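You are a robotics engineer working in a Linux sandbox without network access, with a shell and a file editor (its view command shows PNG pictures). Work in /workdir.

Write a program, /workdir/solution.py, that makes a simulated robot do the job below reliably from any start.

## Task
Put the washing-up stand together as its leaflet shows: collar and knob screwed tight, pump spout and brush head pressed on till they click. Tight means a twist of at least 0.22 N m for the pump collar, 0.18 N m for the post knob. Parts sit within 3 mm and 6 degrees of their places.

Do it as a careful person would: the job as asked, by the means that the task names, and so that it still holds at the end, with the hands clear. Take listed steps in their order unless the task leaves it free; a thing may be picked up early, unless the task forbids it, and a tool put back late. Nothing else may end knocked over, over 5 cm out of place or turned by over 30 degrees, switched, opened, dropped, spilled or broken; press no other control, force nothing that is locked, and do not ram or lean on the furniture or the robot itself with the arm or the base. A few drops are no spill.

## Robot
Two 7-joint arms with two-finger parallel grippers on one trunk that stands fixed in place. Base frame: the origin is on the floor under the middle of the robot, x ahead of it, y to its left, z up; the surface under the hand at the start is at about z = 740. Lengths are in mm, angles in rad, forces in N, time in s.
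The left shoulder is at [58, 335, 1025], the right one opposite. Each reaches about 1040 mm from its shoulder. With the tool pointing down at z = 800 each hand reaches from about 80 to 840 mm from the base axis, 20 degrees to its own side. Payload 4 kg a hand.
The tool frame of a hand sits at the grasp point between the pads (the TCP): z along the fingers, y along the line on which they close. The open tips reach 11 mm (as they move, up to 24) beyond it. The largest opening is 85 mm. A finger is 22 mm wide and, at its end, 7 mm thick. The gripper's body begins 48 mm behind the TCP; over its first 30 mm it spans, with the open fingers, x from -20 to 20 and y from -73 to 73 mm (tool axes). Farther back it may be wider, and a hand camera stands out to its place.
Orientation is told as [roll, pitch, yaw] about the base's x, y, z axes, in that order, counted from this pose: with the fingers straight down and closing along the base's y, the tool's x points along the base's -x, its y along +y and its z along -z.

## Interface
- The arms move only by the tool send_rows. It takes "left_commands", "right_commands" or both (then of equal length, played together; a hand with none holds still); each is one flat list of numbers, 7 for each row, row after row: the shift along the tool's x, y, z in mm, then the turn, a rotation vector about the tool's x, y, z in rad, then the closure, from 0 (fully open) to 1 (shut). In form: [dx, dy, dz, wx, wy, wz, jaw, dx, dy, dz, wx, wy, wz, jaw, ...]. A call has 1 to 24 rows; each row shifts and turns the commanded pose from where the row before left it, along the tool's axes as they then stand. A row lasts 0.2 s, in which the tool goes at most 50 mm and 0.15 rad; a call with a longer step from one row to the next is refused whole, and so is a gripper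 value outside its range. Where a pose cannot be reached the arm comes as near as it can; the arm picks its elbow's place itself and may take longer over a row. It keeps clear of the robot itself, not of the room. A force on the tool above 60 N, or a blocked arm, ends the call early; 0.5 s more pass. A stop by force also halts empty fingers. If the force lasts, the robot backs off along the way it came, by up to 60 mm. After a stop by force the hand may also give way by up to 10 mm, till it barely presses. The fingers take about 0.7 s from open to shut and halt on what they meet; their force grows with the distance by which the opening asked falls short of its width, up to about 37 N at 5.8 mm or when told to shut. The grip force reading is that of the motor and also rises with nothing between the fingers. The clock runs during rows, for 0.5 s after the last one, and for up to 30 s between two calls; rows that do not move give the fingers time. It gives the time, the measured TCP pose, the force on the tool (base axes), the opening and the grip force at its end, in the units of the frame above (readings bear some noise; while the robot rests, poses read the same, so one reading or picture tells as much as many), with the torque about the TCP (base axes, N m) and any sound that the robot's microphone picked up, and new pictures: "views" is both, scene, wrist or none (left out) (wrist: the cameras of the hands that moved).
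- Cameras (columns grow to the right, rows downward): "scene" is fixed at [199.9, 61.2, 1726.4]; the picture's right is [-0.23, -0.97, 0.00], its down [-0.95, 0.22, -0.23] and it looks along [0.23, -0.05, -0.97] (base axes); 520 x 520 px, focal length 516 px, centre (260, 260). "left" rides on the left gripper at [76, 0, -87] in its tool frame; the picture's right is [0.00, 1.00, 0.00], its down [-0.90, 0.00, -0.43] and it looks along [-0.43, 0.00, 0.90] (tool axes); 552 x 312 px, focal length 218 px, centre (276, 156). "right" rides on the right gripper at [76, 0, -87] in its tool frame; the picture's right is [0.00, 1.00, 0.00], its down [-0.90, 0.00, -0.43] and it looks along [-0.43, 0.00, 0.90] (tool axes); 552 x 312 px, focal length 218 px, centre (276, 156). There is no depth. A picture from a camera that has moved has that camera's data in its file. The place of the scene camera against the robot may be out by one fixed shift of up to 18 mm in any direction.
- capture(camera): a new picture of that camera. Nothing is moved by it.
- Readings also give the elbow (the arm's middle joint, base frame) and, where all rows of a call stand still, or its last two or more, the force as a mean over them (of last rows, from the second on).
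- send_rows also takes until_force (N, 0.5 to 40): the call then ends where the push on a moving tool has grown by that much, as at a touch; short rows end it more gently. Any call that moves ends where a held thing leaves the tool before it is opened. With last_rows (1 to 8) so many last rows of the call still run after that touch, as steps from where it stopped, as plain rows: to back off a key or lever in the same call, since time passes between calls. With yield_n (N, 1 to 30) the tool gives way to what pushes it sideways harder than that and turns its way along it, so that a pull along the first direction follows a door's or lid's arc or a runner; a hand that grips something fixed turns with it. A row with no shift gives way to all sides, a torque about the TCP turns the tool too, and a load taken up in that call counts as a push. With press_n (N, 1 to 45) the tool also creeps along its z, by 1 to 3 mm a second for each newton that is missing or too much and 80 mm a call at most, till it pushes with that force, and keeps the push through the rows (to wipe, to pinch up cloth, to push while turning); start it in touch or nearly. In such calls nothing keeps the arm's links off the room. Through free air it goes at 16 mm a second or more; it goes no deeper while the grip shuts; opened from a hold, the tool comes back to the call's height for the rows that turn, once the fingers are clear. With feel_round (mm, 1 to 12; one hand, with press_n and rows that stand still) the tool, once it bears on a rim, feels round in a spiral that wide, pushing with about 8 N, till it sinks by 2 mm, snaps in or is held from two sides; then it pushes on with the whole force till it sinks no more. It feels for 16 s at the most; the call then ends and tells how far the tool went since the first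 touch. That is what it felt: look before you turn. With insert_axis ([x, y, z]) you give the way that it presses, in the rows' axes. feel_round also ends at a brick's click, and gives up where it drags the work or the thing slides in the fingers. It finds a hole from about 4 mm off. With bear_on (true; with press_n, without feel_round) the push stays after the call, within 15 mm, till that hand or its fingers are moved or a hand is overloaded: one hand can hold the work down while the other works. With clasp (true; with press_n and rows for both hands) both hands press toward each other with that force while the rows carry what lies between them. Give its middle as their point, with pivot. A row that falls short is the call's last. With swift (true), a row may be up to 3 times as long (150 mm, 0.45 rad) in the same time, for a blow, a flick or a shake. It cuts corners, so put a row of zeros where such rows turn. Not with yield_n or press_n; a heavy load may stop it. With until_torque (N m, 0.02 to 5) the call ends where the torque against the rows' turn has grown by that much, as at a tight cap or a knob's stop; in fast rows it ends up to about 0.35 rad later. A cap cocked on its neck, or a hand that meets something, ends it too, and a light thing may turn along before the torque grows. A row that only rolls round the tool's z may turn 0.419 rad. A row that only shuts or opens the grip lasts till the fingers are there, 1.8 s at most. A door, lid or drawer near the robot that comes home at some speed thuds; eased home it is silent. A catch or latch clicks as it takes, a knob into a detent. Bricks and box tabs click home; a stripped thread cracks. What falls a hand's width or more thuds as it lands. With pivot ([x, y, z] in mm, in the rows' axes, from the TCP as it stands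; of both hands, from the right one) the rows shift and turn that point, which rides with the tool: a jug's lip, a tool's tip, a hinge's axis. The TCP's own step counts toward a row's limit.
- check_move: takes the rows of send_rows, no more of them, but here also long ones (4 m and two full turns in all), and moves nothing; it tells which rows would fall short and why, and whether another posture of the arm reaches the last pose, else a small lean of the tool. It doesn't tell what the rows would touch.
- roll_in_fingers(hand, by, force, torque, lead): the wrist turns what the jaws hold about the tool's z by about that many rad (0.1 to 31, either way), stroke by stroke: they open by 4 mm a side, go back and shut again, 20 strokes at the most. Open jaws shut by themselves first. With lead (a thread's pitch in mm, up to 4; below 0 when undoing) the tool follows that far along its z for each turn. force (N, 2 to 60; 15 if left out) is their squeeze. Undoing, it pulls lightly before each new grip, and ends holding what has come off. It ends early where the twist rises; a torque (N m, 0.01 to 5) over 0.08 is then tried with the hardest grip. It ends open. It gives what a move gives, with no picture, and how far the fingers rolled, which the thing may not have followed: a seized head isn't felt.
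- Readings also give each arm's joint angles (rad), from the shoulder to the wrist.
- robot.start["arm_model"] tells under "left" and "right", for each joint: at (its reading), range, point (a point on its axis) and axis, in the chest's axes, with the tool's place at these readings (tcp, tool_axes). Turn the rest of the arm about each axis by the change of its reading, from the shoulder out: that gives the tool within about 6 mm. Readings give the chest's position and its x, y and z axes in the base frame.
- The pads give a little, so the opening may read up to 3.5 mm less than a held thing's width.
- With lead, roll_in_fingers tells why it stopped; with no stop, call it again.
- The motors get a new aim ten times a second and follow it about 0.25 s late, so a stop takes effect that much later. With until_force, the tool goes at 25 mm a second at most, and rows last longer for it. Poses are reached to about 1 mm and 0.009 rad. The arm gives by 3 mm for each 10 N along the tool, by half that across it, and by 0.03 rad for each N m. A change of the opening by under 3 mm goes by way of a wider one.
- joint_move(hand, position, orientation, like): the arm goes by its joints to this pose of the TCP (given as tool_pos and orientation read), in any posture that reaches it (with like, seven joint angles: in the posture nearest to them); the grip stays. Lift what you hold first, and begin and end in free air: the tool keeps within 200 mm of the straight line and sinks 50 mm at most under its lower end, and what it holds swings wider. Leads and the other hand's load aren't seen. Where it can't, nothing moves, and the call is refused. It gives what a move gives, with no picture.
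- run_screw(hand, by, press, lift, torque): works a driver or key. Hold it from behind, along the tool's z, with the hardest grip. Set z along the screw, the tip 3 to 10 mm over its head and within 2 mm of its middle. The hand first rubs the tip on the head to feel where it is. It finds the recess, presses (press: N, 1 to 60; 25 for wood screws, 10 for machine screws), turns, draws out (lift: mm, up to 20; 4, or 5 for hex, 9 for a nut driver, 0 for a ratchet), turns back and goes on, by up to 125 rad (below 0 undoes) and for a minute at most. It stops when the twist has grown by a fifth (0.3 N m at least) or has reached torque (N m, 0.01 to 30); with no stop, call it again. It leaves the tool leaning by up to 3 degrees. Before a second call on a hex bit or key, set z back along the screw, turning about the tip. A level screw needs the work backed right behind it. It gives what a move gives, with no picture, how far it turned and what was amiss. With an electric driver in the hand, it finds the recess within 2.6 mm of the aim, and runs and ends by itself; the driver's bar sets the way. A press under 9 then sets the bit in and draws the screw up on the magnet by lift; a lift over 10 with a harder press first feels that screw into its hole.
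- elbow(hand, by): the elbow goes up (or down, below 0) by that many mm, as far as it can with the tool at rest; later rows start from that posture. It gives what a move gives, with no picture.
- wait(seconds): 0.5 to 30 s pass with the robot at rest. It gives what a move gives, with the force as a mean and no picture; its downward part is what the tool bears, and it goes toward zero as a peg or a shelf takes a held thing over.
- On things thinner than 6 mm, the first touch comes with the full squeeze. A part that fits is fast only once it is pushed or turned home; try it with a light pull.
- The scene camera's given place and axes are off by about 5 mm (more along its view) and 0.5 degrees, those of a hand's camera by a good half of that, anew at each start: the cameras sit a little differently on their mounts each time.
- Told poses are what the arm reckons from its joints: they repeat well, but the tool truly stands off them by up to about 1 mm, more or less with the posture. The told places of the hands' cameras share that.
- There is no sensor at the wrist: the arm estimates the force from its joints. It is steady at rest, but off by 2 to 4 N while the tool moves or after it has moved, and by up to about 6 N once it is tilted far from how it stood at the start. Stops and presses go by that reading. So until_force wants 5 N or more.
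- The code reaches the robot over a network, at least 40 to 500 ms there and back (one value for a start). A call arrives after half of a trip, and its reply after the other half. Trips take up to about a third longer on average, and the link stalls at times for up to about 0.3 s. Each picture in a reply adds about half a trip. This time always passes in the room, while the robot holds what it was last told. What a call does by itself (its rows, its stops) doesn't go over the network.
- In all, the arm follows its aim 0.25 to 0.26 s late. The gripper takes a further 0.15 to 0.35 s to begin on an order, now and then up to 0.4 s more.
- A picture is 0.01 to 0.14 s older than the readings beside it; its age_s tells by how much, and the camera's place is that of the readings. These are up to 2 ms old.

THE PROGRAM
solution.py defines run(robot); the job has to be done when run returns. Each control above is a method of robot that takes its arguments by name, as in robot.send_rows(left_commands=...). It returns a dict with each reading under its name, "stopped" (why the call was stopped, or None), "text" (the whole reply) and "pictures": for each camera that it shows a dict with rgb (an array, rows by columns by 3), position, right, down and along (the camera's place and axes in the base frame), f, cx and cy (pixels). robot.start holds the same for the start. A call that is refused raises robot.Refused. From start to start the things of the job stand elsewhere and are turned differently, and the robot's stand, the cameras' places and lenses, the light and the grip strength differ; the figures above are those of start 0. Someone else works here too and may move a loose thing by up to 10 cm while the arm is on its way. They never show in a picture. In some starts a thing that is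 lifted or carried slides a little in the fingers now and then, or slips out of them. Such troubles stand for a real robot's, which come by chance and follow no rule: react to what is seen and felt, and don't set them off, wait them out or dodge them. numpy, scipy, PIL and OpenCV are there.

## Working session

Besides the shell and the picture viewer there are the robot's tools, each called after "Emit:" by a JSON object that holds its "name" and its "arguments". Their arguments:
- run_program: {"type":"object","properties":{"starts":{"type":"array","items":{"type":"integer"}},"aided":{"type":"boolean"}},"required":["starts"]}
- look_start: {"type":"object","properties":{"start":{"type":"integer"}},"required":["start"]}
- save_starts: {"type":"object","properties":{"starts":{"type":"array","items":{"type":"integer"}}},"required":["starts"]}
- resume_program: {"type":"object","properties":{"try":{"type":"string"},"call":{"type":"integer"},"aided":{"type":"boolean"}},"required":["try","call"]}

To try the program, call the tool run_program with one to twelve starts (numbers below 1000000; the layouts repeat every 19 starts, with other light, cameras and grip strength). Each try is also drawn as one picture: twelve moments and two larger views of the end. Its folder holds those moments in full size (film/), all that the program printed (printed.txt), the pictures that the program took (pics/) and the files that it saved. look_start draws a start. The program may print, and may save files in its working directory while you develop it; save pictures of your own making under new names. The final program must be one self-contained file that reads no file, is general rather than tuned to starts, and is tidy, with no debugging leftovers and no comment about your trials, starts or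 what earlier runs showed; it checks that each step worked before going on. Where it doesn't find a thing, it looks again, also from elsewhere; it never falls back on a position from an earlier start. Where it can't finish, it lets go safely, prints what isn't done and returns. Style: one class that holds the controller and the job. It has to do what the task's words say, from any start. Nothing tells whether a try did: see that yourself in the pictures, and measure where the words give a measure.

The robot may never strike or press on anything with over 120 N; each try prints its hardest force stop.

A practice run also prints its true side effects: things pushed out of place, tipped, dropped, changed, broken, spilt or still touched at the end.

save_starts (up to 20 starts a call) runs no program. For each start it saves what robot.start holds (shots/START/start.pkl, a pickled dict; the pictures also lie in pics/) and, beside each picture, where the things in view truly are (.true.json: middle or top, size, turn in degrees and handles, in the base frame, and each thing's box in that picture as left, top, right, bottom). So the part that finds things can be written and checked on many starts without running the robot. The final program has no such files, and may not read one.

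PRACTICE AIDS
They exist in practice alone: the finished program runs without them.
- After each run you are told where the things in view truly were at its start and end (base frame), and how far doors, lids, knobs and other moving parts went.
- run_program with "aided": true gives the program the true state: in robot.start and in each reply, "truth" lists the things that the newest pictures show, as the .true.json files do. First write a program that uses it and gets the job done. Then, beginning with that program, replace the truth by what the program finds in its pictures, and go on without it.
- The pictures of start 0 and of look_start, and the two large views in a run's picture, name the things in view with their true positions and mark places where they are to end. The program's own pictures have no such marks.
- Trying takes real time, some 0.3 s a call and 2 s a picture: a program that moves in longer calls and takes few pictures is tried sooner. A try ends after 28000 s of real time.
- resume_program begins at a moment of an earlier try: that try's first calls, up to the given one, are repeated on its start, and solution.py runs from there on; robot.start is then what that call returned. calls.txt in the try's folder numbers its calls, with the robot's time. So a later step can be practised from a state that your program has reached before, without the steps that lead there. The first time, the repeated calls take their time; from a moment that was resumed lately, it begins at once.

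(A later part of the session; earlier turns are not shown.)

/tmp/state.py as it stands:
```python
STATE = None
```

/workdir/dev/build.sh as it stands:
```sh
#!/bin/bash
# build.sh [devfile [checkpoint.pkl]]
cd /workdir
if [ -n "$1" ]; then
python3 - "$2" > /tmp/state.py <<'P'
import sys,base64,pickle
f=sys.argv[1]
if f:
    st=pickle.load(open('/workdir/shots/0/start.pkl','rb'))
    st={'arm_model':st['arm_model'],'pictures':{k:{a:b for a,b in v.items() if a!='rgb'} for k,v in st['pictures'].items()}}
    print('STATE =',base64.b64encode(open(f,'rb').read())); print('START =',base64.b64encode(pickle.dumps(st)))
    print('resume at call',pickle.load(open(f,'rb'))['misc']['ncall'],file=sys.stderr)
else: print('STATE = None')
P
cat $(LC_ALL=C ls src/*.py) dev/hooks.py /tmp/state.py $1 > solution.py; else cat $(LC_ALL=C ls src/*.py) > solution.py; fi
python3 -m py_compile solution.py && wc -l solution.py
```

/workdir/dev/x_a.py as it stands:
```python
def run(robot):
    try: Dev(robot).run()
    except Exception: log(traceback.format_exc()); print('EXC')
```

View /workdir/runs/027_start100/film.png

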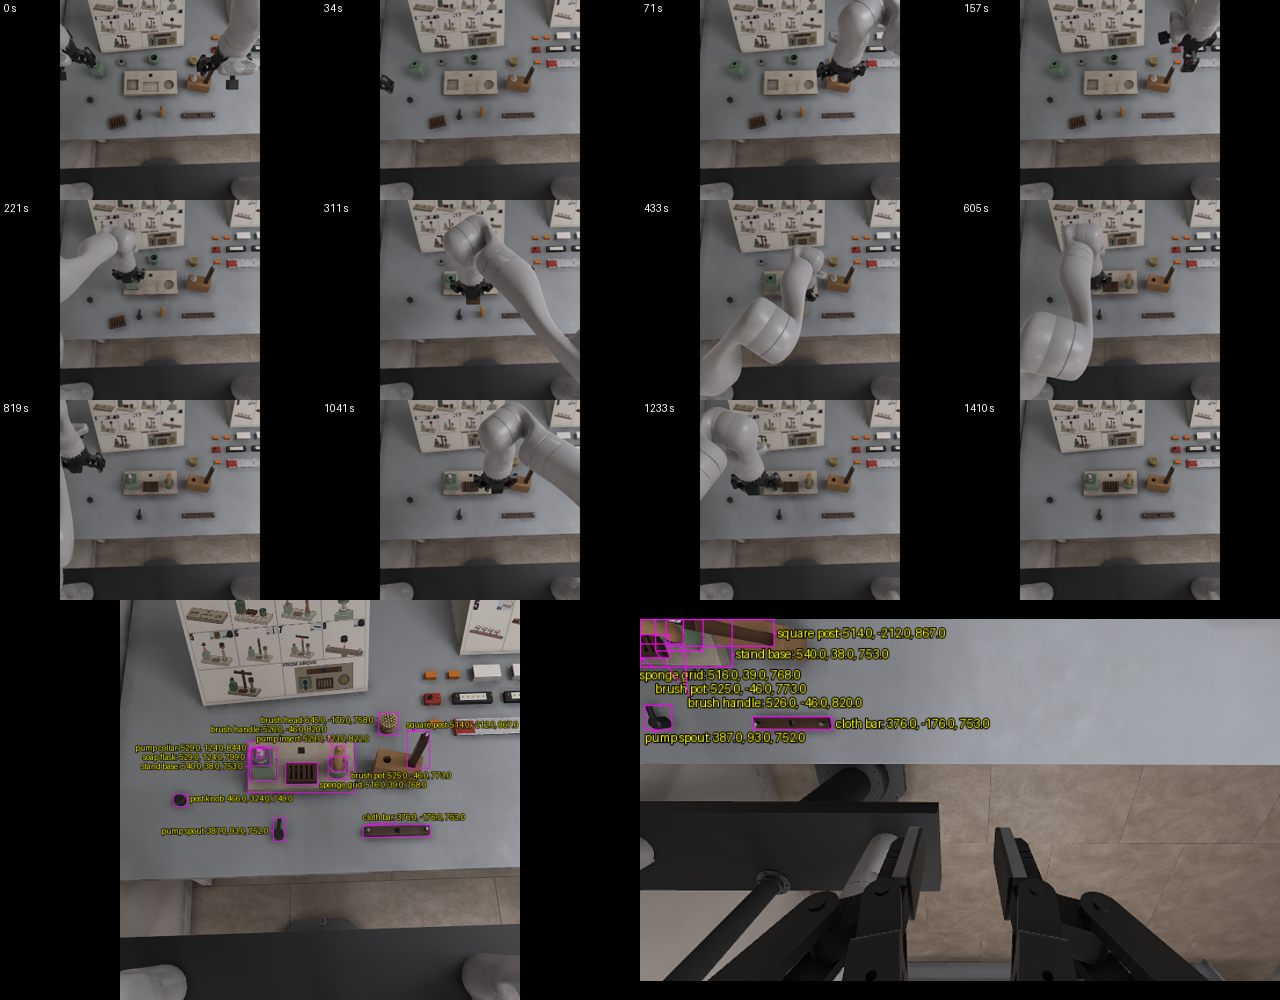

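View /workdir/runs/027_start104/film.png

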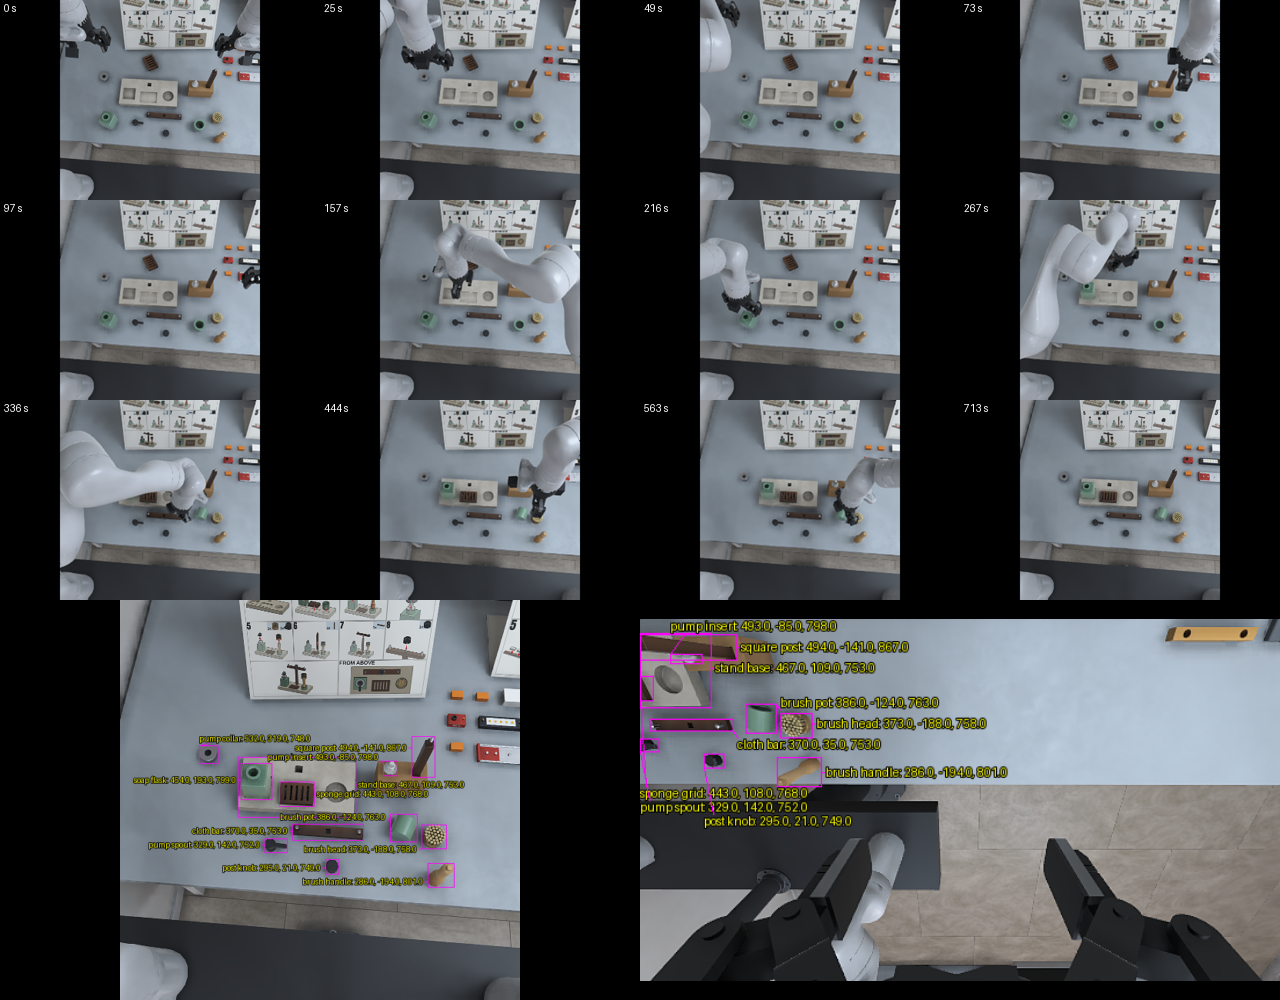

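View /workdir/runs/027_start109/film.png

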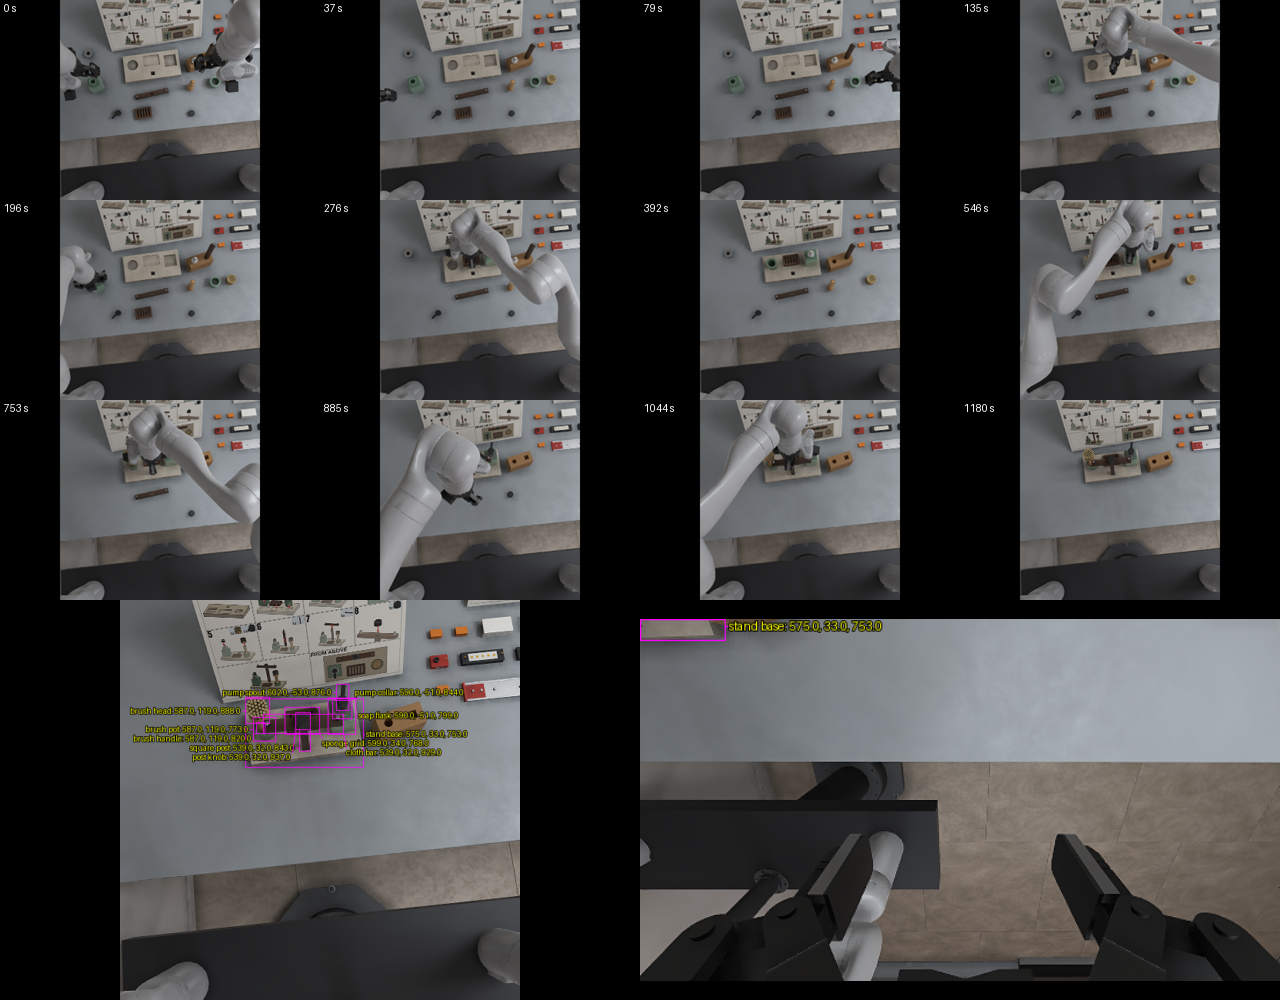

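```bash
cd /workdir && cp solution.py solution_027_clean.py && dev/build.sh dev/x_a.py
```

```text
1767 solution.py
```

Emit:
{"name": "run_program", "arguments": {"starts": [100,104,109,112,113,114,115,116,117,118,119,123], "aided": true}}

```text
start 100: the program ran to its end; ended at 1516 s after 643 calls; force stops 0; side effects: none; picture: runs/028_start100/film.png
truly, at the start (base frame, mm): stand base middle [540.0, 38.0, 753.0], turned -91.0 degrees; soap flask middle [611.0, 289.0, 787.0], turned 168.0 degrees; pump insert middle [527.0, -157.0, 798.0], turned -103.0 degrees; sponge grid middle [357.0, 193.0, 748.0], turned 103.0 degrees; brush pot middle [663.0, 20.0, 761.0], turned 85.0 degrees; brush handle middle [387.0, -12.0, 801.0], turned -18.0 degrees; square post middle [514.0, -212.0, 867.0], turned -103.0 degrees; cloth bar middle [376.0, -176.0, 753.0], turned 90.0 degrees; pump collar middle [660.0, 182.0, 748.0], turned 73.0 degrees; pump spout middle [387.0, 93.0, 752.0], turned 85.0 degrees; brush head middle [645.0, -176.0, 758.0], turned 123.0 degrees; post knob middle [466.0, 324.0, 749.0], turned 164.0 degrees; packing block middle [520.0, -184.0, 775.0], turned -103.0 degrees; link piece middle [645.0, -295.0, 747.0], turned -90.0 degrees
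truly, at the end (base frame, mm): stand base middle [483.0, 47.0, 753.0], turned -89.0 degrees; soap flask middle [470.0, 132.0, 799.0], turned -178.0 degrees; pump insert middle [470.0, 132.0, 822.0], turned -34.0 degrees; sponge grid middle [459.0, 46.0, 768.0], turned 91.0 degrees; brush pot middle [470.0, -38.0, 773.0], turned 80.0 degrees; brush handle middle [471.0, -38.0, 820.0], turned -14.0 degrees; square post middle [514.0, -212.0, 867.0], turned -103.0 degrees; cloth bar middle [376.0, -176.0, 753.0], turned 90.0 degrees; pump collar middle [470.0, 132.0, 844.0], turned 87.0 degrees; pump spout middle [387.0, 93.0, 752.0], turned 85.0 degrees; brush head middle [645.0, -176.0, 758.0], turned 123.0 degrees; post knob middle [466.0, 324.0, 749.0], turned 164.0 degrees
Stopped: the spout is not to be seen. Not done: spout, head, post, bar, knob

start 104: the program ran to its end; ended at 1409 s after 578 calls; force stops 0; side effects: none; picture: runs/028_start104/film.png
truly, at the start (base frame, mm): stand base middle [467.0, 109.0, 753.0], turned -89.0 degrees; soap flask middle [322.0, 260.0, 787.0], turned -107.0 degrees; pump insert middle [493.0, -85.0, 798.0], turned -89.0 degrees; sponge grid middle [623.0, 116.0, 748.0], turned -150.0 degrees; brush pot middle [334.0, -113.0, 761.0], turned 73.0 degrees; brush handle middle [286.0, -194.0, 801.0], turned 20.0 degrees; square post middle [494.0, -141.0, 867.0], turned -89.0 degrees; cloth bar middle [370.0, 35.0, 753.0], turned -90.0 degrees; pump collar middle [532.0, 319.0, 748.0], turned -131.0 degrees; pump spout middle [329.0, 142.0, 752.0], turned -4.0 degrees; brush head middle [373.0, -188.0, 758.0], turned 16.0 degrees; post knob middle [295.0, 21.0, 749.0], turned 43.0 degrees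; packing block middle [494.0, -113.0, 775.0], turned -89.0 degrees; link piece middle [595.0, -245.0, 747.0], turned -90.0 degrees; power block middle [665.0, -247.0, 751.0], turned -90.0 degrees; lamp module middle [665.0, -349.0, 751.0], turned -90.0 degrees
truly, at the end (base frame, mm): stand base middle [467.0, 109.0, 753.0], turned -89.0 degrees; soap flask middle [454.0, 193.0, 799.0], turned -89.0 degrees; pump insert middle [454.0, 194.0, 822.0], turned -154.0 degrees; sponge grid middle [443.0, 108.0, 768.0], turned 91.0 degrees; brush pot middle [455.0, 23.0, 773.0], turned 107.0 degrees; brush handle middle [455.0, 23.0, 820.0], turned 31.0 degrees; square post middle [503.0, 109.0, 843.0], turned 0.0 degrees; cloth bar middle [503.0, 110.0, 929.0], turned -90.0 degrees; pump collar middle [454.0, 193.0, 844.0], turned -157.0 degrees; pump spout middle [442.0, 193.0, 876.0], turned -89.0 degrees; brush head middle [455.0, 23.0, 888.0], turned 27.0 degrees; post knob middle [503.0, 109.0, 937.0], turned 89.0 degrees
The stand is assembled.

start 109: the program ran to its end; ended at 1820 s after 699 calls; force stops 0; side effects: none; picture: runs/028_start109/film.png
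truly, at the start (base frame, mm): stand base middle [575.0, 33.0, 753.0], turned 92.0 degrees; soap flask middle [510.0, 282.0, 787.0], turned 105.0 degrees; pump insert middle [560.0, -150.0, 798.0], turned -77.0 degrees; sponge grid middle [368.0, 91.0, 748.0], turned -86.0 degrees; brush pot middle [470.0, -234.0, 761.0], turned 40.0 degrees; brush handle middle [460.0, -126.0, 801.0], turned -172.0 degrees; square post middle [572.0, -204.0, 867.0], turned -77.0 degrees; cloth bar middle [450.0, 46.0, 753.0], turned -83.0 degrees; pump collar middle [667.0, 316.0, 748.0], turned 56.0 degrees; pump spout middle [372.0, 209.0, 752.0], turned -141.0 degrees; brush head middle [475.0, -310.0, 758.0], turned 170.0 degrees; post knob middle [345.0, -119.0, 749.0], turned -78.0 degrees; packing block middle [566.0, -177.0, 775.0], turned -77.0 degrees; stand leaflet middle [778.0, 6.0, 873.0], turned -86.0 degrees
truly, at the end (base frame, mm): stand base middle [575.0, 33.0, 753.0], turned 92.0 degrees; soap flask middle [590.0, -51.0, 799.0], turned 3.0 degrees; sponge grid middle [599.0, 34.0, 768.0], turned -88.0 degrees; brush pot middle [586.0, 119.0, 773.0], turned 121.0 degrees; brush handle middle [587.0, 119.0, 820.0], turned -138.0 degrees; square post middle [539.0, 32.0, 843.0], turned 0.0 degrees; cloth bar middle [539.0, 32.0, 929.0], turned -90.0 degrees; pump collar middle [590.0, -51.0, 844.0], turned 35.0 degrees; pump spout middle [602.0, -51.0, 876.0], turned 89.0 degrees; brush head middle [587.0, 119.0, 888.0], turned 126.0 degrees; post knob middle [539.0, 32.0, 937.0], turned 140.0 degrees
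The stand is assembled.

start 112: the program ran to its end; ended at 1239 s after 522 calls; force stops 0; side effects: none; picture: runs/028_start112/film.png
truly, at the start (base frame, mm): stand base middle [471.0, 112.0, 753.0], turned -89.0 degrees; soap flask middle [491.0, 427.0, 787.0], turned 75.0 degrees; pump insert middle [499.0, -155.0, 798.0], turned -73.0 degrees; sponge grid middle [329.0, 178.0, 748.0], turned 35.0 degrees; brush pot middle [612.0, 103.0, 761.0], turned -12.0 degrees; brush handle middle [414.0, -302.0, 801.0], turned -56.0 degrees; square post middle [516.0, -208.0, 867.0], turned -73.0 degrees; cloth bar middle [324.0, -138.0, 753.0], turned -84.0 degrees; pump collar middle [477.0, 308.0, 748.0], turned -72.0 degrees; pump spout middle [610.0, 218.0, 752.0], turned -29.0 degrees; brush head middle [391.0, -208.0, 758.0], turned 141.0 degrees; post knob middle [361.0, 62.0, 749.0], turned 156.0 degrees; packing block middle [507.0, -181.0, 775.0], turned -73.0 degrees; power block middle [665.0, -247.0, 751.0], turned -90.0 degrees; lamp module middle [665.0, -349.0, 751.0], turned -90.0 degrees; stand leaflet middle [773.0, 29.0, 873.0], turned -84.0 degrees
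truly, at the end (base frame, mm): stand base middle [471.0, 112.0, 753.0], turned -89.0 degrees; soap flask middle [458.0, 197.0, 799.0], turned 92.0 degrees; sponge grid middle [447.0, 112.0, 768.0], turned 91.0 degrees; brush pot middle [460.0, 27.0, 773.0], turned -11.0 degrees; brush handle middle [460.0, 27.0, 820.0], turned -14.0 degrees; square post middle [507.0, 113.0, 843.0], turned 0.0 degrees; cloth bar middle [507.0, 113.0, 929.0], turned -91.0 degrees; pump collar middle [458.0, 197.0, 844.0], turned -153.0 degrees; pump spout middle [446.0, 197.0, 876.0], turned -90.0 degrees; brush head middle [460.0, 27.0, 888.0], turned 153.0 degrees; post knob middle [507.0, 113.0, 937.0], turned -177.0 degrees
The stand is assembled.

start 113: the program ran to its end; ended at 1428 s after 546 calls; force stops 0; side effects: none; picture: runs/028_start113/film.png
truly, at the start (base frame, mm): stand base middle [429.0, 60.0, 753.0], turned -93.0 degrees; soap flask middle [551.0, 77.0, 787.0], turned 122.0 degrees; pump insert middle [528.0, -130.0, 750.0], turned 176.0 degrees; sponge grid middle [332.0, 267.0, 748.0], turned -21.0 degrees; brush pot middle [321.0, -275.0, 761.0], turned 157.0 degrees; brush handle middle [604.0, -238.0, 801.0], turned -108.0 degrees; square post middle [461.0, -262.0, 867.0], turned -80.0 degrees; cloth bar middle [325.0, -8.0, 753.0], turned -83.0 degrees; pump collar middle [288.0, 156.0, 748.0], turned -39.0 degrees; pump spout middle [538.0, 340.0, 752.0], turned 124.0 degrees; brush head middle [356.0, -155.0, 758.0], turned 124.0 degrees; post knob middle [371.0, 343.0, 749.0], turned 156.0 degrees; packing block middle [455.0, -234.0, 775.0], turned -80.0 degrees; stand leaflet middle [706.0, 31.0, 873.0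], turned -88.0 degrees; link piece middle [545.0, -295.0, 747.0], turned -90.0 degrees; power block middle [615.0, -297.0, 751.0], turned -90.0 degrees
truly, at the end (base frame, mm): stand base middle [429.0, 60.0, 753.0], turned -93.0 degrees; soap flask middle [421.0, 145.0, 799.0], turned 178.0 degrees; sponge grid middle [406.0, 61.0, 768.0], turned -93.0 degrees; brush pot middle [412.0, -24.0, 773.0], turned 159.0 degrees; brush handle middle [412.0, -24.0, 820.0], turned -74.0 degrees; square post middle [465.0, 58.0, 843.0], turned -4.0 degrees; cloth bar middle [465.0, 58.0, 929.0], turned -95.0 degrees; pump collar middle [421.0, 145.0, 844.0], turned -4.0 degrees; pump spout middle [410.0, 146.0, 876.0], turned -93.0 degrees; brush head middle [412.0, -24.0, 888.0], turned 146.0 degrees; post knob middle [465.0, 58.0, 937.0], turned 46.0 degrees
The stand is assembled.

start 114: the program ran to its end; ended at 1117 s after 494 calls; force stops 0; side effects: none; picture: runs/028_start114/film.png
truly, at the start (base frame, mm): stand base middle [516.0, 54.0, 753.0], turned -90.0 degrees; soap flask middle [506.0, 309.0, 787.0], turned 169.0 degrees; pump insert middle [516.0, -165.0, 798.0], turned -91.0 degrees; sponge grid middle [385.0, 175.0, 748.0], turned -154.0 degrees; brush pot middle [626.0, -131.0, 761.0], turned 124.0 degrees; brush handle middle [644.0, -211.0, 801.0], turned -10.0 degrees; square post middle [515.0, -221.0, 867.0], turned -91.0 degrees; cloth bar middle [411.0, -69.0, 753.0], turned -97.0 degrees; pump collar middle [622.0, 328.0, 748.0], turned -6.0 degrees; pump spout middle [391.0, 299.0, 752.0], turned 85.0 degrees; brush head middle [337.0, -44.0, 758.0], turned 32.0 degrees; post knob middle [661.0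, -44.0, 749.0], turned -98.0 degrees; packing block middle [516.0, -193.0, 775.0], turned -91.0 degrees; link piece middle [645.0, -295.0, 747.0], turned -90.0 degrees
truly, at the end (base frame, mm): stand base middle [516.0, 54.0, 753.0], turned -90.0 degrees; soap flask middle [504.0, 139.0, 799.0], turned -179.0 degrees; sponge grid middle [492.0, 54.0, 768.0], turned -90.0 degrees; brush pot middle [503.0, -31.0, 773.0], turned 103.0 degrees; brush handle middle [504.0, -31.0, 820.0], turned 11.0 degrees; square post middle [552.0, 54.0, 843.0], turned -1.0 degrees; cloth bar middle [552.0, 54.0, 929.0], turned -91.0 degrees; pump collar middle [504.0, 139.0, 844.0], turned -38.0 degrees; pump spout middle [492.0, 139.0, 876.0], turned -90.0 degrees; brush head middle [504.0, -31.0, 888.0], turned 24.0 degrees; post knob middle [552.0, 54.0, 937.0], turned -82.0 degrees
The stand is assembled.

start 115: the program ran to its end; ended at 701 s after 273 calls; force stops 0; side effects: none; picture: runs/028_start115/film.png
truly, at the start (base frame, mm): stand base middle [465.0, 72.0, 753.0], turned 81.0 degrees; soap flask middle [622.0, 311.0, 787.0], turned 6.0 degrees; pump insert middle [546.0, -123.0, 798.0], turned -102.0 degrees; sponge grid middle [329.0, 111.0, 748.0], turned 9.0 degrees; brush pot middle [423.0, -137.0, 761.0], turned 129.0 degrees; brush handle middle [316.0, -299.0, 801.0], turned 153.0 degrees; square post middle [535.0, -178.0, 867.0], turned -102.0 degrees; cloth bar middle [320.0, -84.0, 753.0], turned 106.0 degrees; pump collar middle [307.0, 330.0, 748.0], turned 41.0 degrees; pump spout middle [435.0, 350.0, 752.0], turned -89.0 degrees; brush head middle [409.0, -241.0, 758.0], turned 46.0 degrees; post knob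 middle [238.0, -175.0, 749.0], turned -158.0 degrees; packing block middle [541.0, -150.0, 775.0], turned -102.0 degrees
truly, at the end (base frame, mm): stand base middle [464.0, 71.0, 753.0], turned 80.0 degrees; soap flask middle [462.0, -15.0, 799.0], turned -10.0 degrees; pump insert middle [546.0, -123.0, 798.0], turned -102.0 degrees; sponge grid middle [500.0, 65.0, 772.0], turned 80.0 degrees; brush pot middle [423.0, -137.0, 761.0], turned 129.0 degrees; brush handle middle [316.0, -299.0, 801.0], turned 153.0 degrees; square post middle [535.0, -178.0, 867.0], turned -102.0 degrees; cloth bar middle [320.0, -84.0, 753.0], turned 106.0 degrees; pump collar middle [307.0, 330.0, 748.0], turned 41.0 degrees; pump spout middle [435.0, 350.0, 752.0], turned -89.0 degrees; brush head middle [409.0, -241.0, 758.0], turned 46.0 degrees; post knob middle [238.0, -175.0, 749.0], turned -158.0 degrees
Stopped: neither hand can bring the grid to its place. Not done: grid, pot, insert, handle, collar, spout, head, post, bar, knob

start 116: the program ran to its end; ended at 1529 s after 730 calls; force stops 0; side effects: none; picture: runs/028_start116/film.png
truly, at the start (base frame, mm): stand base middle [482.0, 77.0, 753.0], turned -89.0 degrees; soap flask middle [555.0, 361.0, 787.0], turned 175.0 degrees; pump insert middle [524.0, -100.0, 798.0], turned -102.0 degrees; sponge grid middle [349.0, 216.0, 748.0], turned -66.0 degrees; brush pot middle [420.0, -281.0, 761.0], turned 129.0 degrees; brush handle middle [596.0, -32.0, 801.0], turned -47.0 degrees; square post middle [513.0, -155.0, 867.0], turned -102.0 degrees; cloth bar middle [383.0, 44.0, 753.0], turned -96.0 degrees; pump collar middle [373.0, 307.0, 748.0], turned -54.0 degrees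; pump spout middle [316.0, 90.0, 752.0], turned -10.0 degrees; brush head middle [619.0, 41.0, 758.0], turned 143.0 degrees; post knob middle [453.0, 346.0, 749.0], turned -172.0 degrees; packing block middle [518.0, -127.0, 775.0], turned -102.0 degrees; stand leaflet middle [783.0, 128.0, 873.0], turned -95.0 degrees; link piece middle [595.0, -245.0, 747.0], turned -90.0 degrees; power block middle [665.0, -247.0, 751.0], turned -90.0 degrees
truly, at the end (base frame, mm): stand base middle [482.0, 77.0, 753.0], turned -89.0 degrees; soap flask middle [468.0, 162.0, 799.0], turned -178.0 degrees; sponge grid middle [458.0, 77.0, 768.0], turned -89.0 degrees; brush pot middle [470.0, -7.0, 773.0], turned 167.0 degrees; brush handle middle [471.0, -7.0, 820.0], turned -37.0 degrees; square post middle [518.0, 78.0, 843.0], turned -1.0 degrees; cloth bar middle [518.0, 78.0, 929.0], turned -91.0 degrees; pump collar middle [468.0, 162.0, 844.0], turned -68.0 degrees; pump spout middle [457.0, 162.0, 876.0], turned -89.0 degrees; brush head middle [471.0, -7.0, 888.0], turned 155.0 degrees; post knob middle [518.0, 78.0, 937.0], turned 44.0 degrees
The stand is assembled.

start 117: the program ran to its end; ended at 1226 s after 534 calls; force stops 0; side effects: none; picture: runs/028_start117/film.png
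truly, at the start (base frame, mm): stand base middle [512.0, 57.0, 753.0], turned -93.0 degrees; soap flask middle [635.0, 155.0, 787.0], turned 19.0 degrees; pump insert middle [655.0, -129.0, 798.0], turned -70.0 degrees; sponge grid middle [453.0, 330.0, 748.0], turned -78.0 degrees; brush pot middle [527.0, -323.0, 761.0], turned -57.0 degrees; brush handle middle [374.0, -255.0, 801.0], turned -25.0 degrees; square post middle [674.0, -181.0, 867.0], turned -70.0 degrees; cloth bar middle [378.0, 99.0, 753.0], turned -112.0 degrees; pump collar middle [620.0, -33.0, 748.0], turned -62.0 degrees; pump spout middle [576.0, 305.0, 752.0], turned -137.0 degrees; brush head middle [445.0, -178.0, 758.0], turned 57.0 degrees; post knob middle [363.0, 262.0, 749.0], turned -24.0 degrees; packing block middle [665.0, -155.0, 775.0], turned -70.0 degrees; link piece middle [645.0, -295.0, 747.0], turned -90.0 degrees; power block middle [715.0, -297.0, 751.0], turned -90.0 degrees; stand leaflet middle [828.0, 149.0, 873.0], turned -77.0 degrees
truly, at the end (base frame, mm): stand base middle [523.0, 106.0, 753.0], turned -92.0 degrees; soap flask middle [514.0, 192.0, 799.0], turned -2.0 degrees; sponge grid middle [499.0, 107.0, 768.0], turned -92.0 degrees; brush pot middle [506.0, 22.0, 773.0], turned -15.0 degrees; brush handle middle [507.0, 22.0, 820.0], turned -6.0 degrees; square post middle [559.0, 105.0, 843.0], turned -4.0 degrees; cloth bar middle [559.0, 105.0, 929.0], turned -94.0 degrees; pump collar middle [514.0, 192.0, 844.0], turned -41.0 degrees; pump spout middle [501.0, 193.0, 876.0], turned -93.0 degrees; brush head middle [507.0, 22.0, 888.0], turned 72.0 degrees; post knob middle [559.0, 105.0, 937.0], turned -155.0 degrees
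The stand is assembled.

start 118: the program ran to its end; ended at 1266 s after 513 calls; force stops 0; side effects: none; picture: runs/028_start118/film.png
truly, at the start (base frame, mm): stand base middle [535.0, 35.0, 753.0], turned -90.0 degrees; soap flask middle [491.0, 292.0, 787.0], turned -112.0 degrees; pump insert middle [527.0, -135.0, 798.0], turned -100.0 degrees; sponge grid middle [361.0, 259.0, 748.0], turned 92.0 degrees; brush pot middle [405.0, -278.0, 761.0], turned 44.0 degrees; brush handle middle [489.0, -293.0, 801.0], turned -71.0 degrees; square post middle [517.0, -190.0, 867.0], turned -100.0 degrees; cloth bar middle [380.0, -38.0, 753.0], turned 46.0 degrees; pump collar middle [645.0, 91.0, 748.0], turned -32.0 degrees; pump spout middle [620.0, 270.0, 752.0], turned 127.0 degrees; brush head middle [416.0, 104.0, 758.0], turned -24.0 degrees; post knob middle [414.0, -173.0, 749.0], turned -75.0 degrees; packing block middle [522.0, -163.0, 775.0], turned -100.0 degrees; link piece middle [645.0, -295.0, 747.0], turned -90.0 degrees; power block middle [715.0, -297.0, 751.0], turned -90.0 degrees
truly, at the end (base frame, mm): stand base middle [535.0, 35.0, 753.0], turned -90.0 degrees; soap flask middle [523.0, 120.0, 799.0], turned -89.0 degrees; sponge grid middle [511.0, 35.0, 768.0], turned 90.0 degrees; brush pot middle [522.0, -50.0, 773.0], turned 59.0 degrees; brush handle middle [523.0, -50.0, 820.0], turned -54.0 degrees; square post middle [571.0, 35.0, 843.0], turned -2.0 degrees; cloth bar middle [571.0, 35.0, 929.0], turned 88.0 degrees; pump collar middle [523.0, 120.0, 844.0], turned -40.0 degrees; pump spout middle [512.0, 120.0, 876.0], turned -90.0 degrees; brush head middle [523.0, -50.0, 889.0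], turned -33.0 degrees; post knob middle [571.0, 35.0, 937.0], turned -164.0 degrees
The stand is assembled.

start 119: the program ran to its end; ended at 1414 s after 573 calls; force stops 0; side effects: none; picture: runs/028_start119/film.png
truly, at the start (base frame, mm): stand base middle [540.0, 38.0, 753.0], turned -91.0 degrees; soap flask middle [611.0, 289.0, 787.0], turned 168.0 degrees; pump insert middle [527.0, -157.0, 798.0], turned -103.0 degrees; sponge grid middle [357.0, 193.0, 748.0], turned 103.0 degrees; brush pot middle [663.0, 20.0, 761.0], turned 85.0 degrees; brush handle middle [387.0, -12.0, 801.0], turned -18.0 degrees; square post middle [514.0, -212.0, 867.0], turned -103.0 degrees; cloth bar middle [376.0, -176.0, 753.0], turned 90.0 degrees; pump collar middle [660.0, 182.0, 748.0], turned 73.0 degrees; pump spout middle [387.0, 93.0, 752.0], turned 85.0 degrees; brush head middle [645.0, -176.0, 758.0], turned 123.0 degrees; post knob middle [466.0, 324.0, 749.0], turned 164.0 degrees; packing block middle [520.0, -184.0, 775.0], turned -103.0 degrees; link piece middle [645.0, -295.0, 747.0], turned -90.0 degrees; power block middle [715.0, -297.0, 751.0], turned -90.0 degrees; lamp module middle [715.0, -398.0, 751.0], turned -90.0 degrees
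truly, at the end (base frame, mm): stand base middle [540.0, 38.0, 753.0], turned -91.0 degrees; soap flask middle [530.0, 124.0, 799.0], turned 179.0 degrees; sponge grid middle [516.0, 38.0, 768.0], turned 89.0 degrees; brush pot middle [525.0, -46.0, 773.0], turned 58.0 degrees; brush handle middle [526.0, -46.0, 820.0], turned -32.0 degrees; square post middle [576.0, 38.0, 843.0], turned -1.0 degrees; cloth bar middle [576.0, 38.0, 929.0], turned 88.0 degrees; pump collar middle [530.0, 124.0, 844.0], turned 106.0 degrees; pump spout middle [517.0, 124.0, 876.0], turned -91.0 degrees; brush head middle [526.0, -46.0, 888.0], turned 146.0 degrees; post knob middle [576.0, 38.0, 937.0], turned 65.0 degrees
The stand is assembled.

start 123: the program ran to its end; ended at 1436 s after 657 calls; force stops 0; side effects: none; picture: runs/028_start123/film.png
truly, at the start (base frame, mm): stand base middle [467.0, 109.0, 753.0], turned -89.0 degrees; soap flask middle [322.0, 260.0, 787.0], turned -107.0 degrees; pump insert middle [493.0, -85.0, 798.0], turned -89.0 degrees; sponge grid middle [623.0, 116.0, 748.0], turned -150.0 degrees; brush pot middle [334.0, -113.0, 761.0], turned 73.0 degrees; brush handle middle [286.0, -194.0, 801.0], turned 20.0 degrees; square post middle [494.0, -141.0, 867.0], turned -89.0 degrees; cloth bar middle [370.0, 35.0, 753.0], turned -90.0 degrees; pump collar middle [532.0, 319.0, 748.0], turned -131.0 degrees; pump spout middle [329.0, 142.0, 752.0], turned -4.0 degrees; brush head middle [373.0, -188.0, 758.0], turned 16.0 degrees; post knob middle [295.0, 21.0, 749.0], turned 43.0 degrees; packing block middle [494.0, -113.0, 775.0], turned -89.0 degrees; link piece middle [595.0, -245.0, 747.0], turned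 -90.0 degrees; power block middle [665.0, -247.0, 751.0], turned -90.0 degrees
truly, at the end (base frame, mm): stand base middle [467.0, 108.0, 753.0], turned -89.0 degrees; soap flask middle [453.0, 193.0, 799.0], turned -88.0 degrees; pump insert middle [453.0, 194.0, 822.0], turned -162.0 degrees; sponge grid middle [442.0, 108.0, 768.0], turned 91.0 degrees; brush pot middle [454.0, 23.0, 773.0], turned 106.0 degrees; brush handle middle [455.0, 23.0, 820.0], turned 33.0 degrees; square post middle [503.0, 109.0, 843.0], turned -1.0 degrees; cloth bar middle [503.0, 109.0, 929.0], turned -91.0 degrees; pump collar middle [453.0, 193.0, 844.0], turned -178.0 degrees; pump spout middle [441.0, 194.0, 876.0], turned -91.0 degrees; brush head middle [455.0, 23.0, 888.0], turned 40.0 degrees; post knob middle [503.0, 109.0, 937.0], turned 83.0 degrees
The stand is assembled.
```

```bash
cd /workdir; cat dev/ev.sh; grep -v "^  " runs/028_start100/log.txt | cut -c1-260 | (head -24; echo ...; tail -42)
```

```text
#!/bin/bash
# events of a run
for d in /workdir/runs/$1*; do echo "== ${d##*/}"; grep -E 'TAKE FAILED|SINK FAILED|FIND AGAIN|NOT IN PLACE|DROPPED|GAVE UP|PRINT|Error|left the tool|measure .* False|joint_move|thud|crack|pop|blocked|force on the tool' $d/log.txt | sed -E 's/^ +(#[0-9]+ [0-9]+s [a-z_]* [lr]) .* el -?[0-9]+/\1/' | cut -c1-${2:-130} | tr -s ' ' | head -${3:-14}; done
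search base True 20s 0.63 at [540.6  36.7 753. ] y-91.4 l0.0 | err [ 0.6 -1.3  0. ] y-91.0 l0
search base True 25s 0.82 at [540.   37.8 753. ] y-91.2 l0.0 | err [-0.  -0.2 -0. ] y-91.0 l0
search block True 12s 0.83 at [ 520.  -185.2  775. ] y76.8 l0.0 | err [ 0.  -1.2 -0. ] y-103.0 l0
search leaflet True 10s 0.73 at [801.7  78.8 872.5] y-85.8 l63.0 | err [-26.3  -2.2  -0.5] y-86.0 l0
search post True 4s 0.8 at [ 513.6 -212.4  867. ] y78.8 l0.0 | err [-0.4 -0.4  0. ] y-103.0 l0
search flask True 32s 0.77 at [611.1 288.9 787. ] y77.7 l0.0 | err [ 0.1 -0.1 -0. ] y168.0 l0
search handle True 7s 0.83 at [387.3 -13.5 800.6] y11.7 l0.0 | err [ 0.3 -1.5 -0.4] y-18.0 l0
search pot True 5s 0.73 at [662.9  19.7 761. ] y5.9 l0.0 | err [-0.1 -0.3 -0. ] y85.0 l0
search head True 11s 0.83 at [ 644.7 -176.1  758.1] y7.7 l0.0 | err [-0.3 -0.1  0.1] y123.0 l0
search grid True 38s 0.86 at [357.1 192.7 748. ] y103.0 l0.0 | err [ 0.1 -0.3 -0. ] y103.0 l0
search bar True 37s 0.81 at [ 375.2 -176.3  753. ] y89.9 l0.0 | err [-0.8 -0.3 -0. ] y90.0 l0
search spout True 35s 0.49 at [458.4 314.7 752.1] y-42.7 l0.0 | err [ 71.4 221.7   0.1] y85.0 l0
search knob True 25s 0.66 at [374.6  92.6 749.5] y36.1 l0.0 | err [ -91.4 -231.4    0.5] y164.0 l0
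search insert True 4s 0.73 at [ 526.5 -158.   798. ] y75.3 l0.0 | err [-0.5 -1.  -0. ] y-103.0 l0
search collar True 5s 0.82 at [660.9 181.7 748. ] y-13.9 l0.0 | err [ 0.9 -0.3 -0. ] y73.0 l0
FIND AGAIN base at [538.8  37.2 753. ] y-90.9 l0.0 | err [55.8 -9.8 -0. ] y-89.0 l0
search base True 5s 0.91 at [482.8  45.9 753. ] y-89.3 l0.0 | err [-0.2 -1.1 -0. ] y-89.0 l0
calib right [ 0.52  0.3  -0.29] [-0.02 -0.13 -0.03]
calib left [ 0.31  0.05 -0.15] [-0.06 -0.04  0.19]
take flask left 2.7 tilt 0 spare 24 to [471. 131. 752.]
measure flask True [28, 29] 0.81[-0.3  0.  -0.3] at [610.8 289.  786.7] y77.7 l0.0 | err [-0.2 -0.  -0.3] y168.0 l0
measure flask* True [30] 0.72[-0.7 -0.4 -0. ] at [610.3 289.8 786.7] y77.8 l0.3 | err [-0.7  0.8 -0.3] y168.0 l0
held flask [ 0.11 -0.38  1.51] [-0.   -0.23  0.  ] force 39.8
measure flask* True [31, 32] 0.69[ 0.2  0.  -0. ] 0.79[ 0.5  0.1 -1. ] at [471.8 131.4 836. ] y90.5 l0.4 | err [-0.2  0.4  1. ] y-179.0 l0
...
search collar True 7s [66, 67, 68] 0@-0:0.92 0@26:0.39 0@70:0.26 90@0:0.50 90@26:0.53 90@70:0.57 180@-0:0.59 180@26:0.40 180@70:0.27 0@-0:0.92 0.92 at [649.3 170.4 748. ] y-5.1 l0.0 | err [ 1.3 -0.6 -0. ] y22.0 l0
search collar True 6s [69, 70, 71] 0@-0:0.85 0@26:0.18 90@0:0.32 90@26:0.38 180@-0:0.42 180@26:0.29 0@-0:0.85 0.85 at [648.6 170.4 748. ] y-2.2 l0.0 | err [ 0.6 -0.6 -0. ] y22.0 l0
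take collar left 4.2 tilt 0 spare 24 to [471. 131. 836.]
measure collar True [72, 73] 0.88[0.2 0.1 0.2] at [648.8 170.5 748.2] y-2.2 l0.0 | err [ 0.8 -0.5  0.2] y22.0 l0
measure collar* True [74] 0.81[-0.1 -0.1 -0. ] at [648.3 170.2 748.2] y-2.2 l0.3 | err [0.3 0.2 0.2] y22.0 l0
held collar [ 0.07 -0.07 16.1 ] [-0.    0.11 -0.43] force 39.2
FIND AGAIN collar at [556.9 143.1 905.7] y18.1 l0.4 | err [-81.1 -24.9 157.7] y56.0 l0
search collar True 7s [75, 76, 77] 0@-0:0.88 0@26:0.48 0@70:0.22 90@-0:0.52 90@26:0.62 90@70:0.34 180@-0:0.58 180@26:0.46 180@70:0.27 0@-0:0.88 0.88 at [639.1 167.6 748. ] y-6.8 l0.0 | err [ 1.1 -0.4 -0. ] y56.0 l0
search collar True 6s [78, 79, 80] 0@-0:0.86 0@26:0.15 90@0:0.33 90@26:0.26 180@-0:0.43 180@26:0.22 0@-0:0.86 0.86 at [638.5 167.6 748. ] y-7.1 l0.0 | err [ 0.5 -0.4 -0. ] y56.0 l0
take collar left 4.0 tilt 0 spare 24 to [471. 131. 836.]
measure collar True [81, 82] 0.90[0.1 0.1 0.3] at [638.7 167.8 748.3] y-7.1 l0.0 | err [ 0.7 -0.2  0.3] y56.0 l0
measure collar* True [83] 0.81[ 0.3 -0.1 -0. ] at [639.2 168.1 748.3] y-7.1 l0.1 | err [1.2 0.1 0.3] y56.0 l0
held collar [ 0.24 -0.09 15.4 ] [ 0.   -0.11 -0.05] force 39.2
measure collar* True [84, 85] 0.84[-0.1  0.  -0. ] 0.89[-0.2  0.  -0.1] at [471.4 131.2 907.4] y31.1 l0.2 | err [0.4 0.2 0.4] y94.0 l0
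measure base True [84, 85] 0.94[0.  0.3 0. ] at [483.7  46.8 753. ] y-89.3 l0.0 | err [ 0.7 -0.2  0. ] y-89.0 l0
measure flask True [84, 85] 0.80[-0.6 -0.3 -0. ] at [470.6 131.3 799. ] y90.3 l0.0 | err [ 0.6  0.3 -0. ] y-179.0 l0
press collar [8. 3.] {} left [-0.53  0.07  7.6 ] F [-0.8, -0.7, 7.8]
measure base True [86, 87] 0.94[-0.1 -0.6  0. ] at [483.6  46.1 753. ] y-89.3 l0.0 | err [ 0.6 -0.9  0. ] y-89.0 l0
measure flask True [86, 87] 0.79[ 0.1  0.5 -0. ] at [470.6 131.1 799. ] y91.8 l0.0 | err [ 0.6 -0.9 -0. ] y-178.0 l0
measure collar True [86, 87] 0.89[-0.1  0.2  0. ] 0.88[0.1 0.1 0.2] at [470.5 131.3 844. ] y30.7 l0.0 | err [ 0.5 -0.7 -0. ] y87.0 l0
measure collar True [86, 87] 0.89[-0.1  0.2  0. ] at [470.5 131.3 844. ] y30.7 l0.0 | err [ 0.5 -0.7 -0. ] y87.0 l0
in_place collar [0.  0.2 0. ] [-0. -0.  0.]
== checkpoint collar call 401 t 852.2
take spout left 3.9 tilt 0 spare 24 to [471. 131. 864.]
measure spout False [88, 89] 0.39[1.3 0.3 0. ] at [458.4 314.7 752.1] y-42.7 l0.0 | err [ 71.4 221.7   0.1] y85.0 l0
FIND AGAIN spout at [458.4 314.7 752.1] y-42.7 l0.0 | err [ 71.4 221.7   0.1] y85.0 l0
search spout True 18s [90, 91, 92] 0@-0:0.58 0@26:0.37 90@-0:0.57 90@26:0.50 90@-0:0.58 90@26:0.40 180@-0:0.55 180@26:0.44 95@-24:0.66 0.58 at [478.6 325.  749.2] y94.2 l90.0 | err [ 91.6 232.   -2.8] y85.0 l0
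search spout False 16s [93, 94, 95] 0@-0:0.34 0@26:0.36 90@0:0.38 90@26:0.30 90@-0:0.38 90@26:0.26 180@-0:0.33 180@26:0.39 92@-25:0.50
search spout True 42s [90, 91, 92, 96, 97, 98, 99, 100, 101] 0@-0:0.52 0@26:0.45 90@-0:0.58 90@26:0.39 90@0:0.56 90@26:0.40 180@-0:0.47 180@26:0.36 86@-26:0.68 0.58 at [468.3 335.9 749.2] y174.6 l90.0 | err [ 81.3 242.9  -2.8] y85.0 l0
search spout False 15s [102, 103, 104] 0@-0:0.34 0@26:0.40 90@-0:0.40 90@26:0.27 90@-0:0.37 90@26:0.24 180@-0:0.33 180@26:0.30 89@-23:0.48
search spout True 50s [90, 91, 92, 96, 97, 98, 99, 100, 101, 105, 106, 107, 108, 109, 110] 0@-0:0.49 0@26:0.42 90@-0:0.56 90@26:0.35 90@-0:0.53 90@26:0.38 180@-0:0.46 180@26:0.34 86@-25:0.66 0.56 at [468.7 335.4 749.2] y171.8 l90.0 | err [ 81.7 242.4  -2.8] y8
search spout False 16s [111, 112, 113] 0@-0:0.31 0@26:0.32 90@0:0.41 90@26:0.30 90@-0:0.40 90@26:0.30 180@-0:0.32 180@26:0.37 91@-24:0.48
FIND AGAIN spout at [468.7 335.4 749.2] y171.8 l90.0 | err [ 81.7 242.4  -2.8] y85.0 l0
search spout True 17s [114, 115, 116] 0@-0:0.59 0@26:0.37 90@0:0.57 90@26:0.48 90@0:0.59 90@26:0.42 180@-0:0.48 180@26:0.45 95@-31:0.68 0.59 at [478.7 325.6 749.2] y99.4 l90.0 | err [ 91.7 232.6  -2.8] y85.0 l0
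search spout False 15s [117, 118, 119] 0@-0:0.33 0@26:0.28 90@-0:0.42 90@26:0.27 90@-0:0.39 90@26:0.28 180@-0:0.34 180@26:0.33 91@-23:0.48
search spout True 33s [114, 115, 116, 120, 121, 122, 123, 124, 125] 0@-0:0.53 0@26:0.45 90@0:0.58 90@26:0.36 90@-0:0.55 90@26:0.40 180@-0:0.45 180@26:0.44 90@-21:0.64 0.58 at [468.  335.8 749.2] y176.8 l90.0 | err [ 81.  242.8  -2.8] y85.0 l0
search spout False 14s [126, 127, 128] 0@-0:0.35 0@26:0.32 90@0:0.39 90@26:0.30 90@-0:0.39 90@26:0.31 180@-0:0.34 180@26:0.37 91@-24:0.48
search spout True 48s [114, 115, 116, 120, 121, 122, 123, 124, 125, 129, 130, 131, 132, 133, 134] 0@-0:0.50 0@26:0.41 90@-0:0.54 90@26:0.34 90@-0:0.51 90@26:0.39 180@-0:0.44 180@26:0.36 88@-22:0.64 0.54 at [470.2 335.1 749.2] y165.1 l90.0 | err [ 83.2 242.1  -
search spout False 15s [135, 136, 137] 0@-0:0.34 0@26:0.33 90@-0:0.43 90@26:0.26 90@0:0.39 90@26:0.28 180@-0:0.33 180@26:0.35 92@-23:0.49
PRINT Stopped: the spout is not to be seen. Not done: spout, head, post, bar, knob
withdraw left
withdraw right
```

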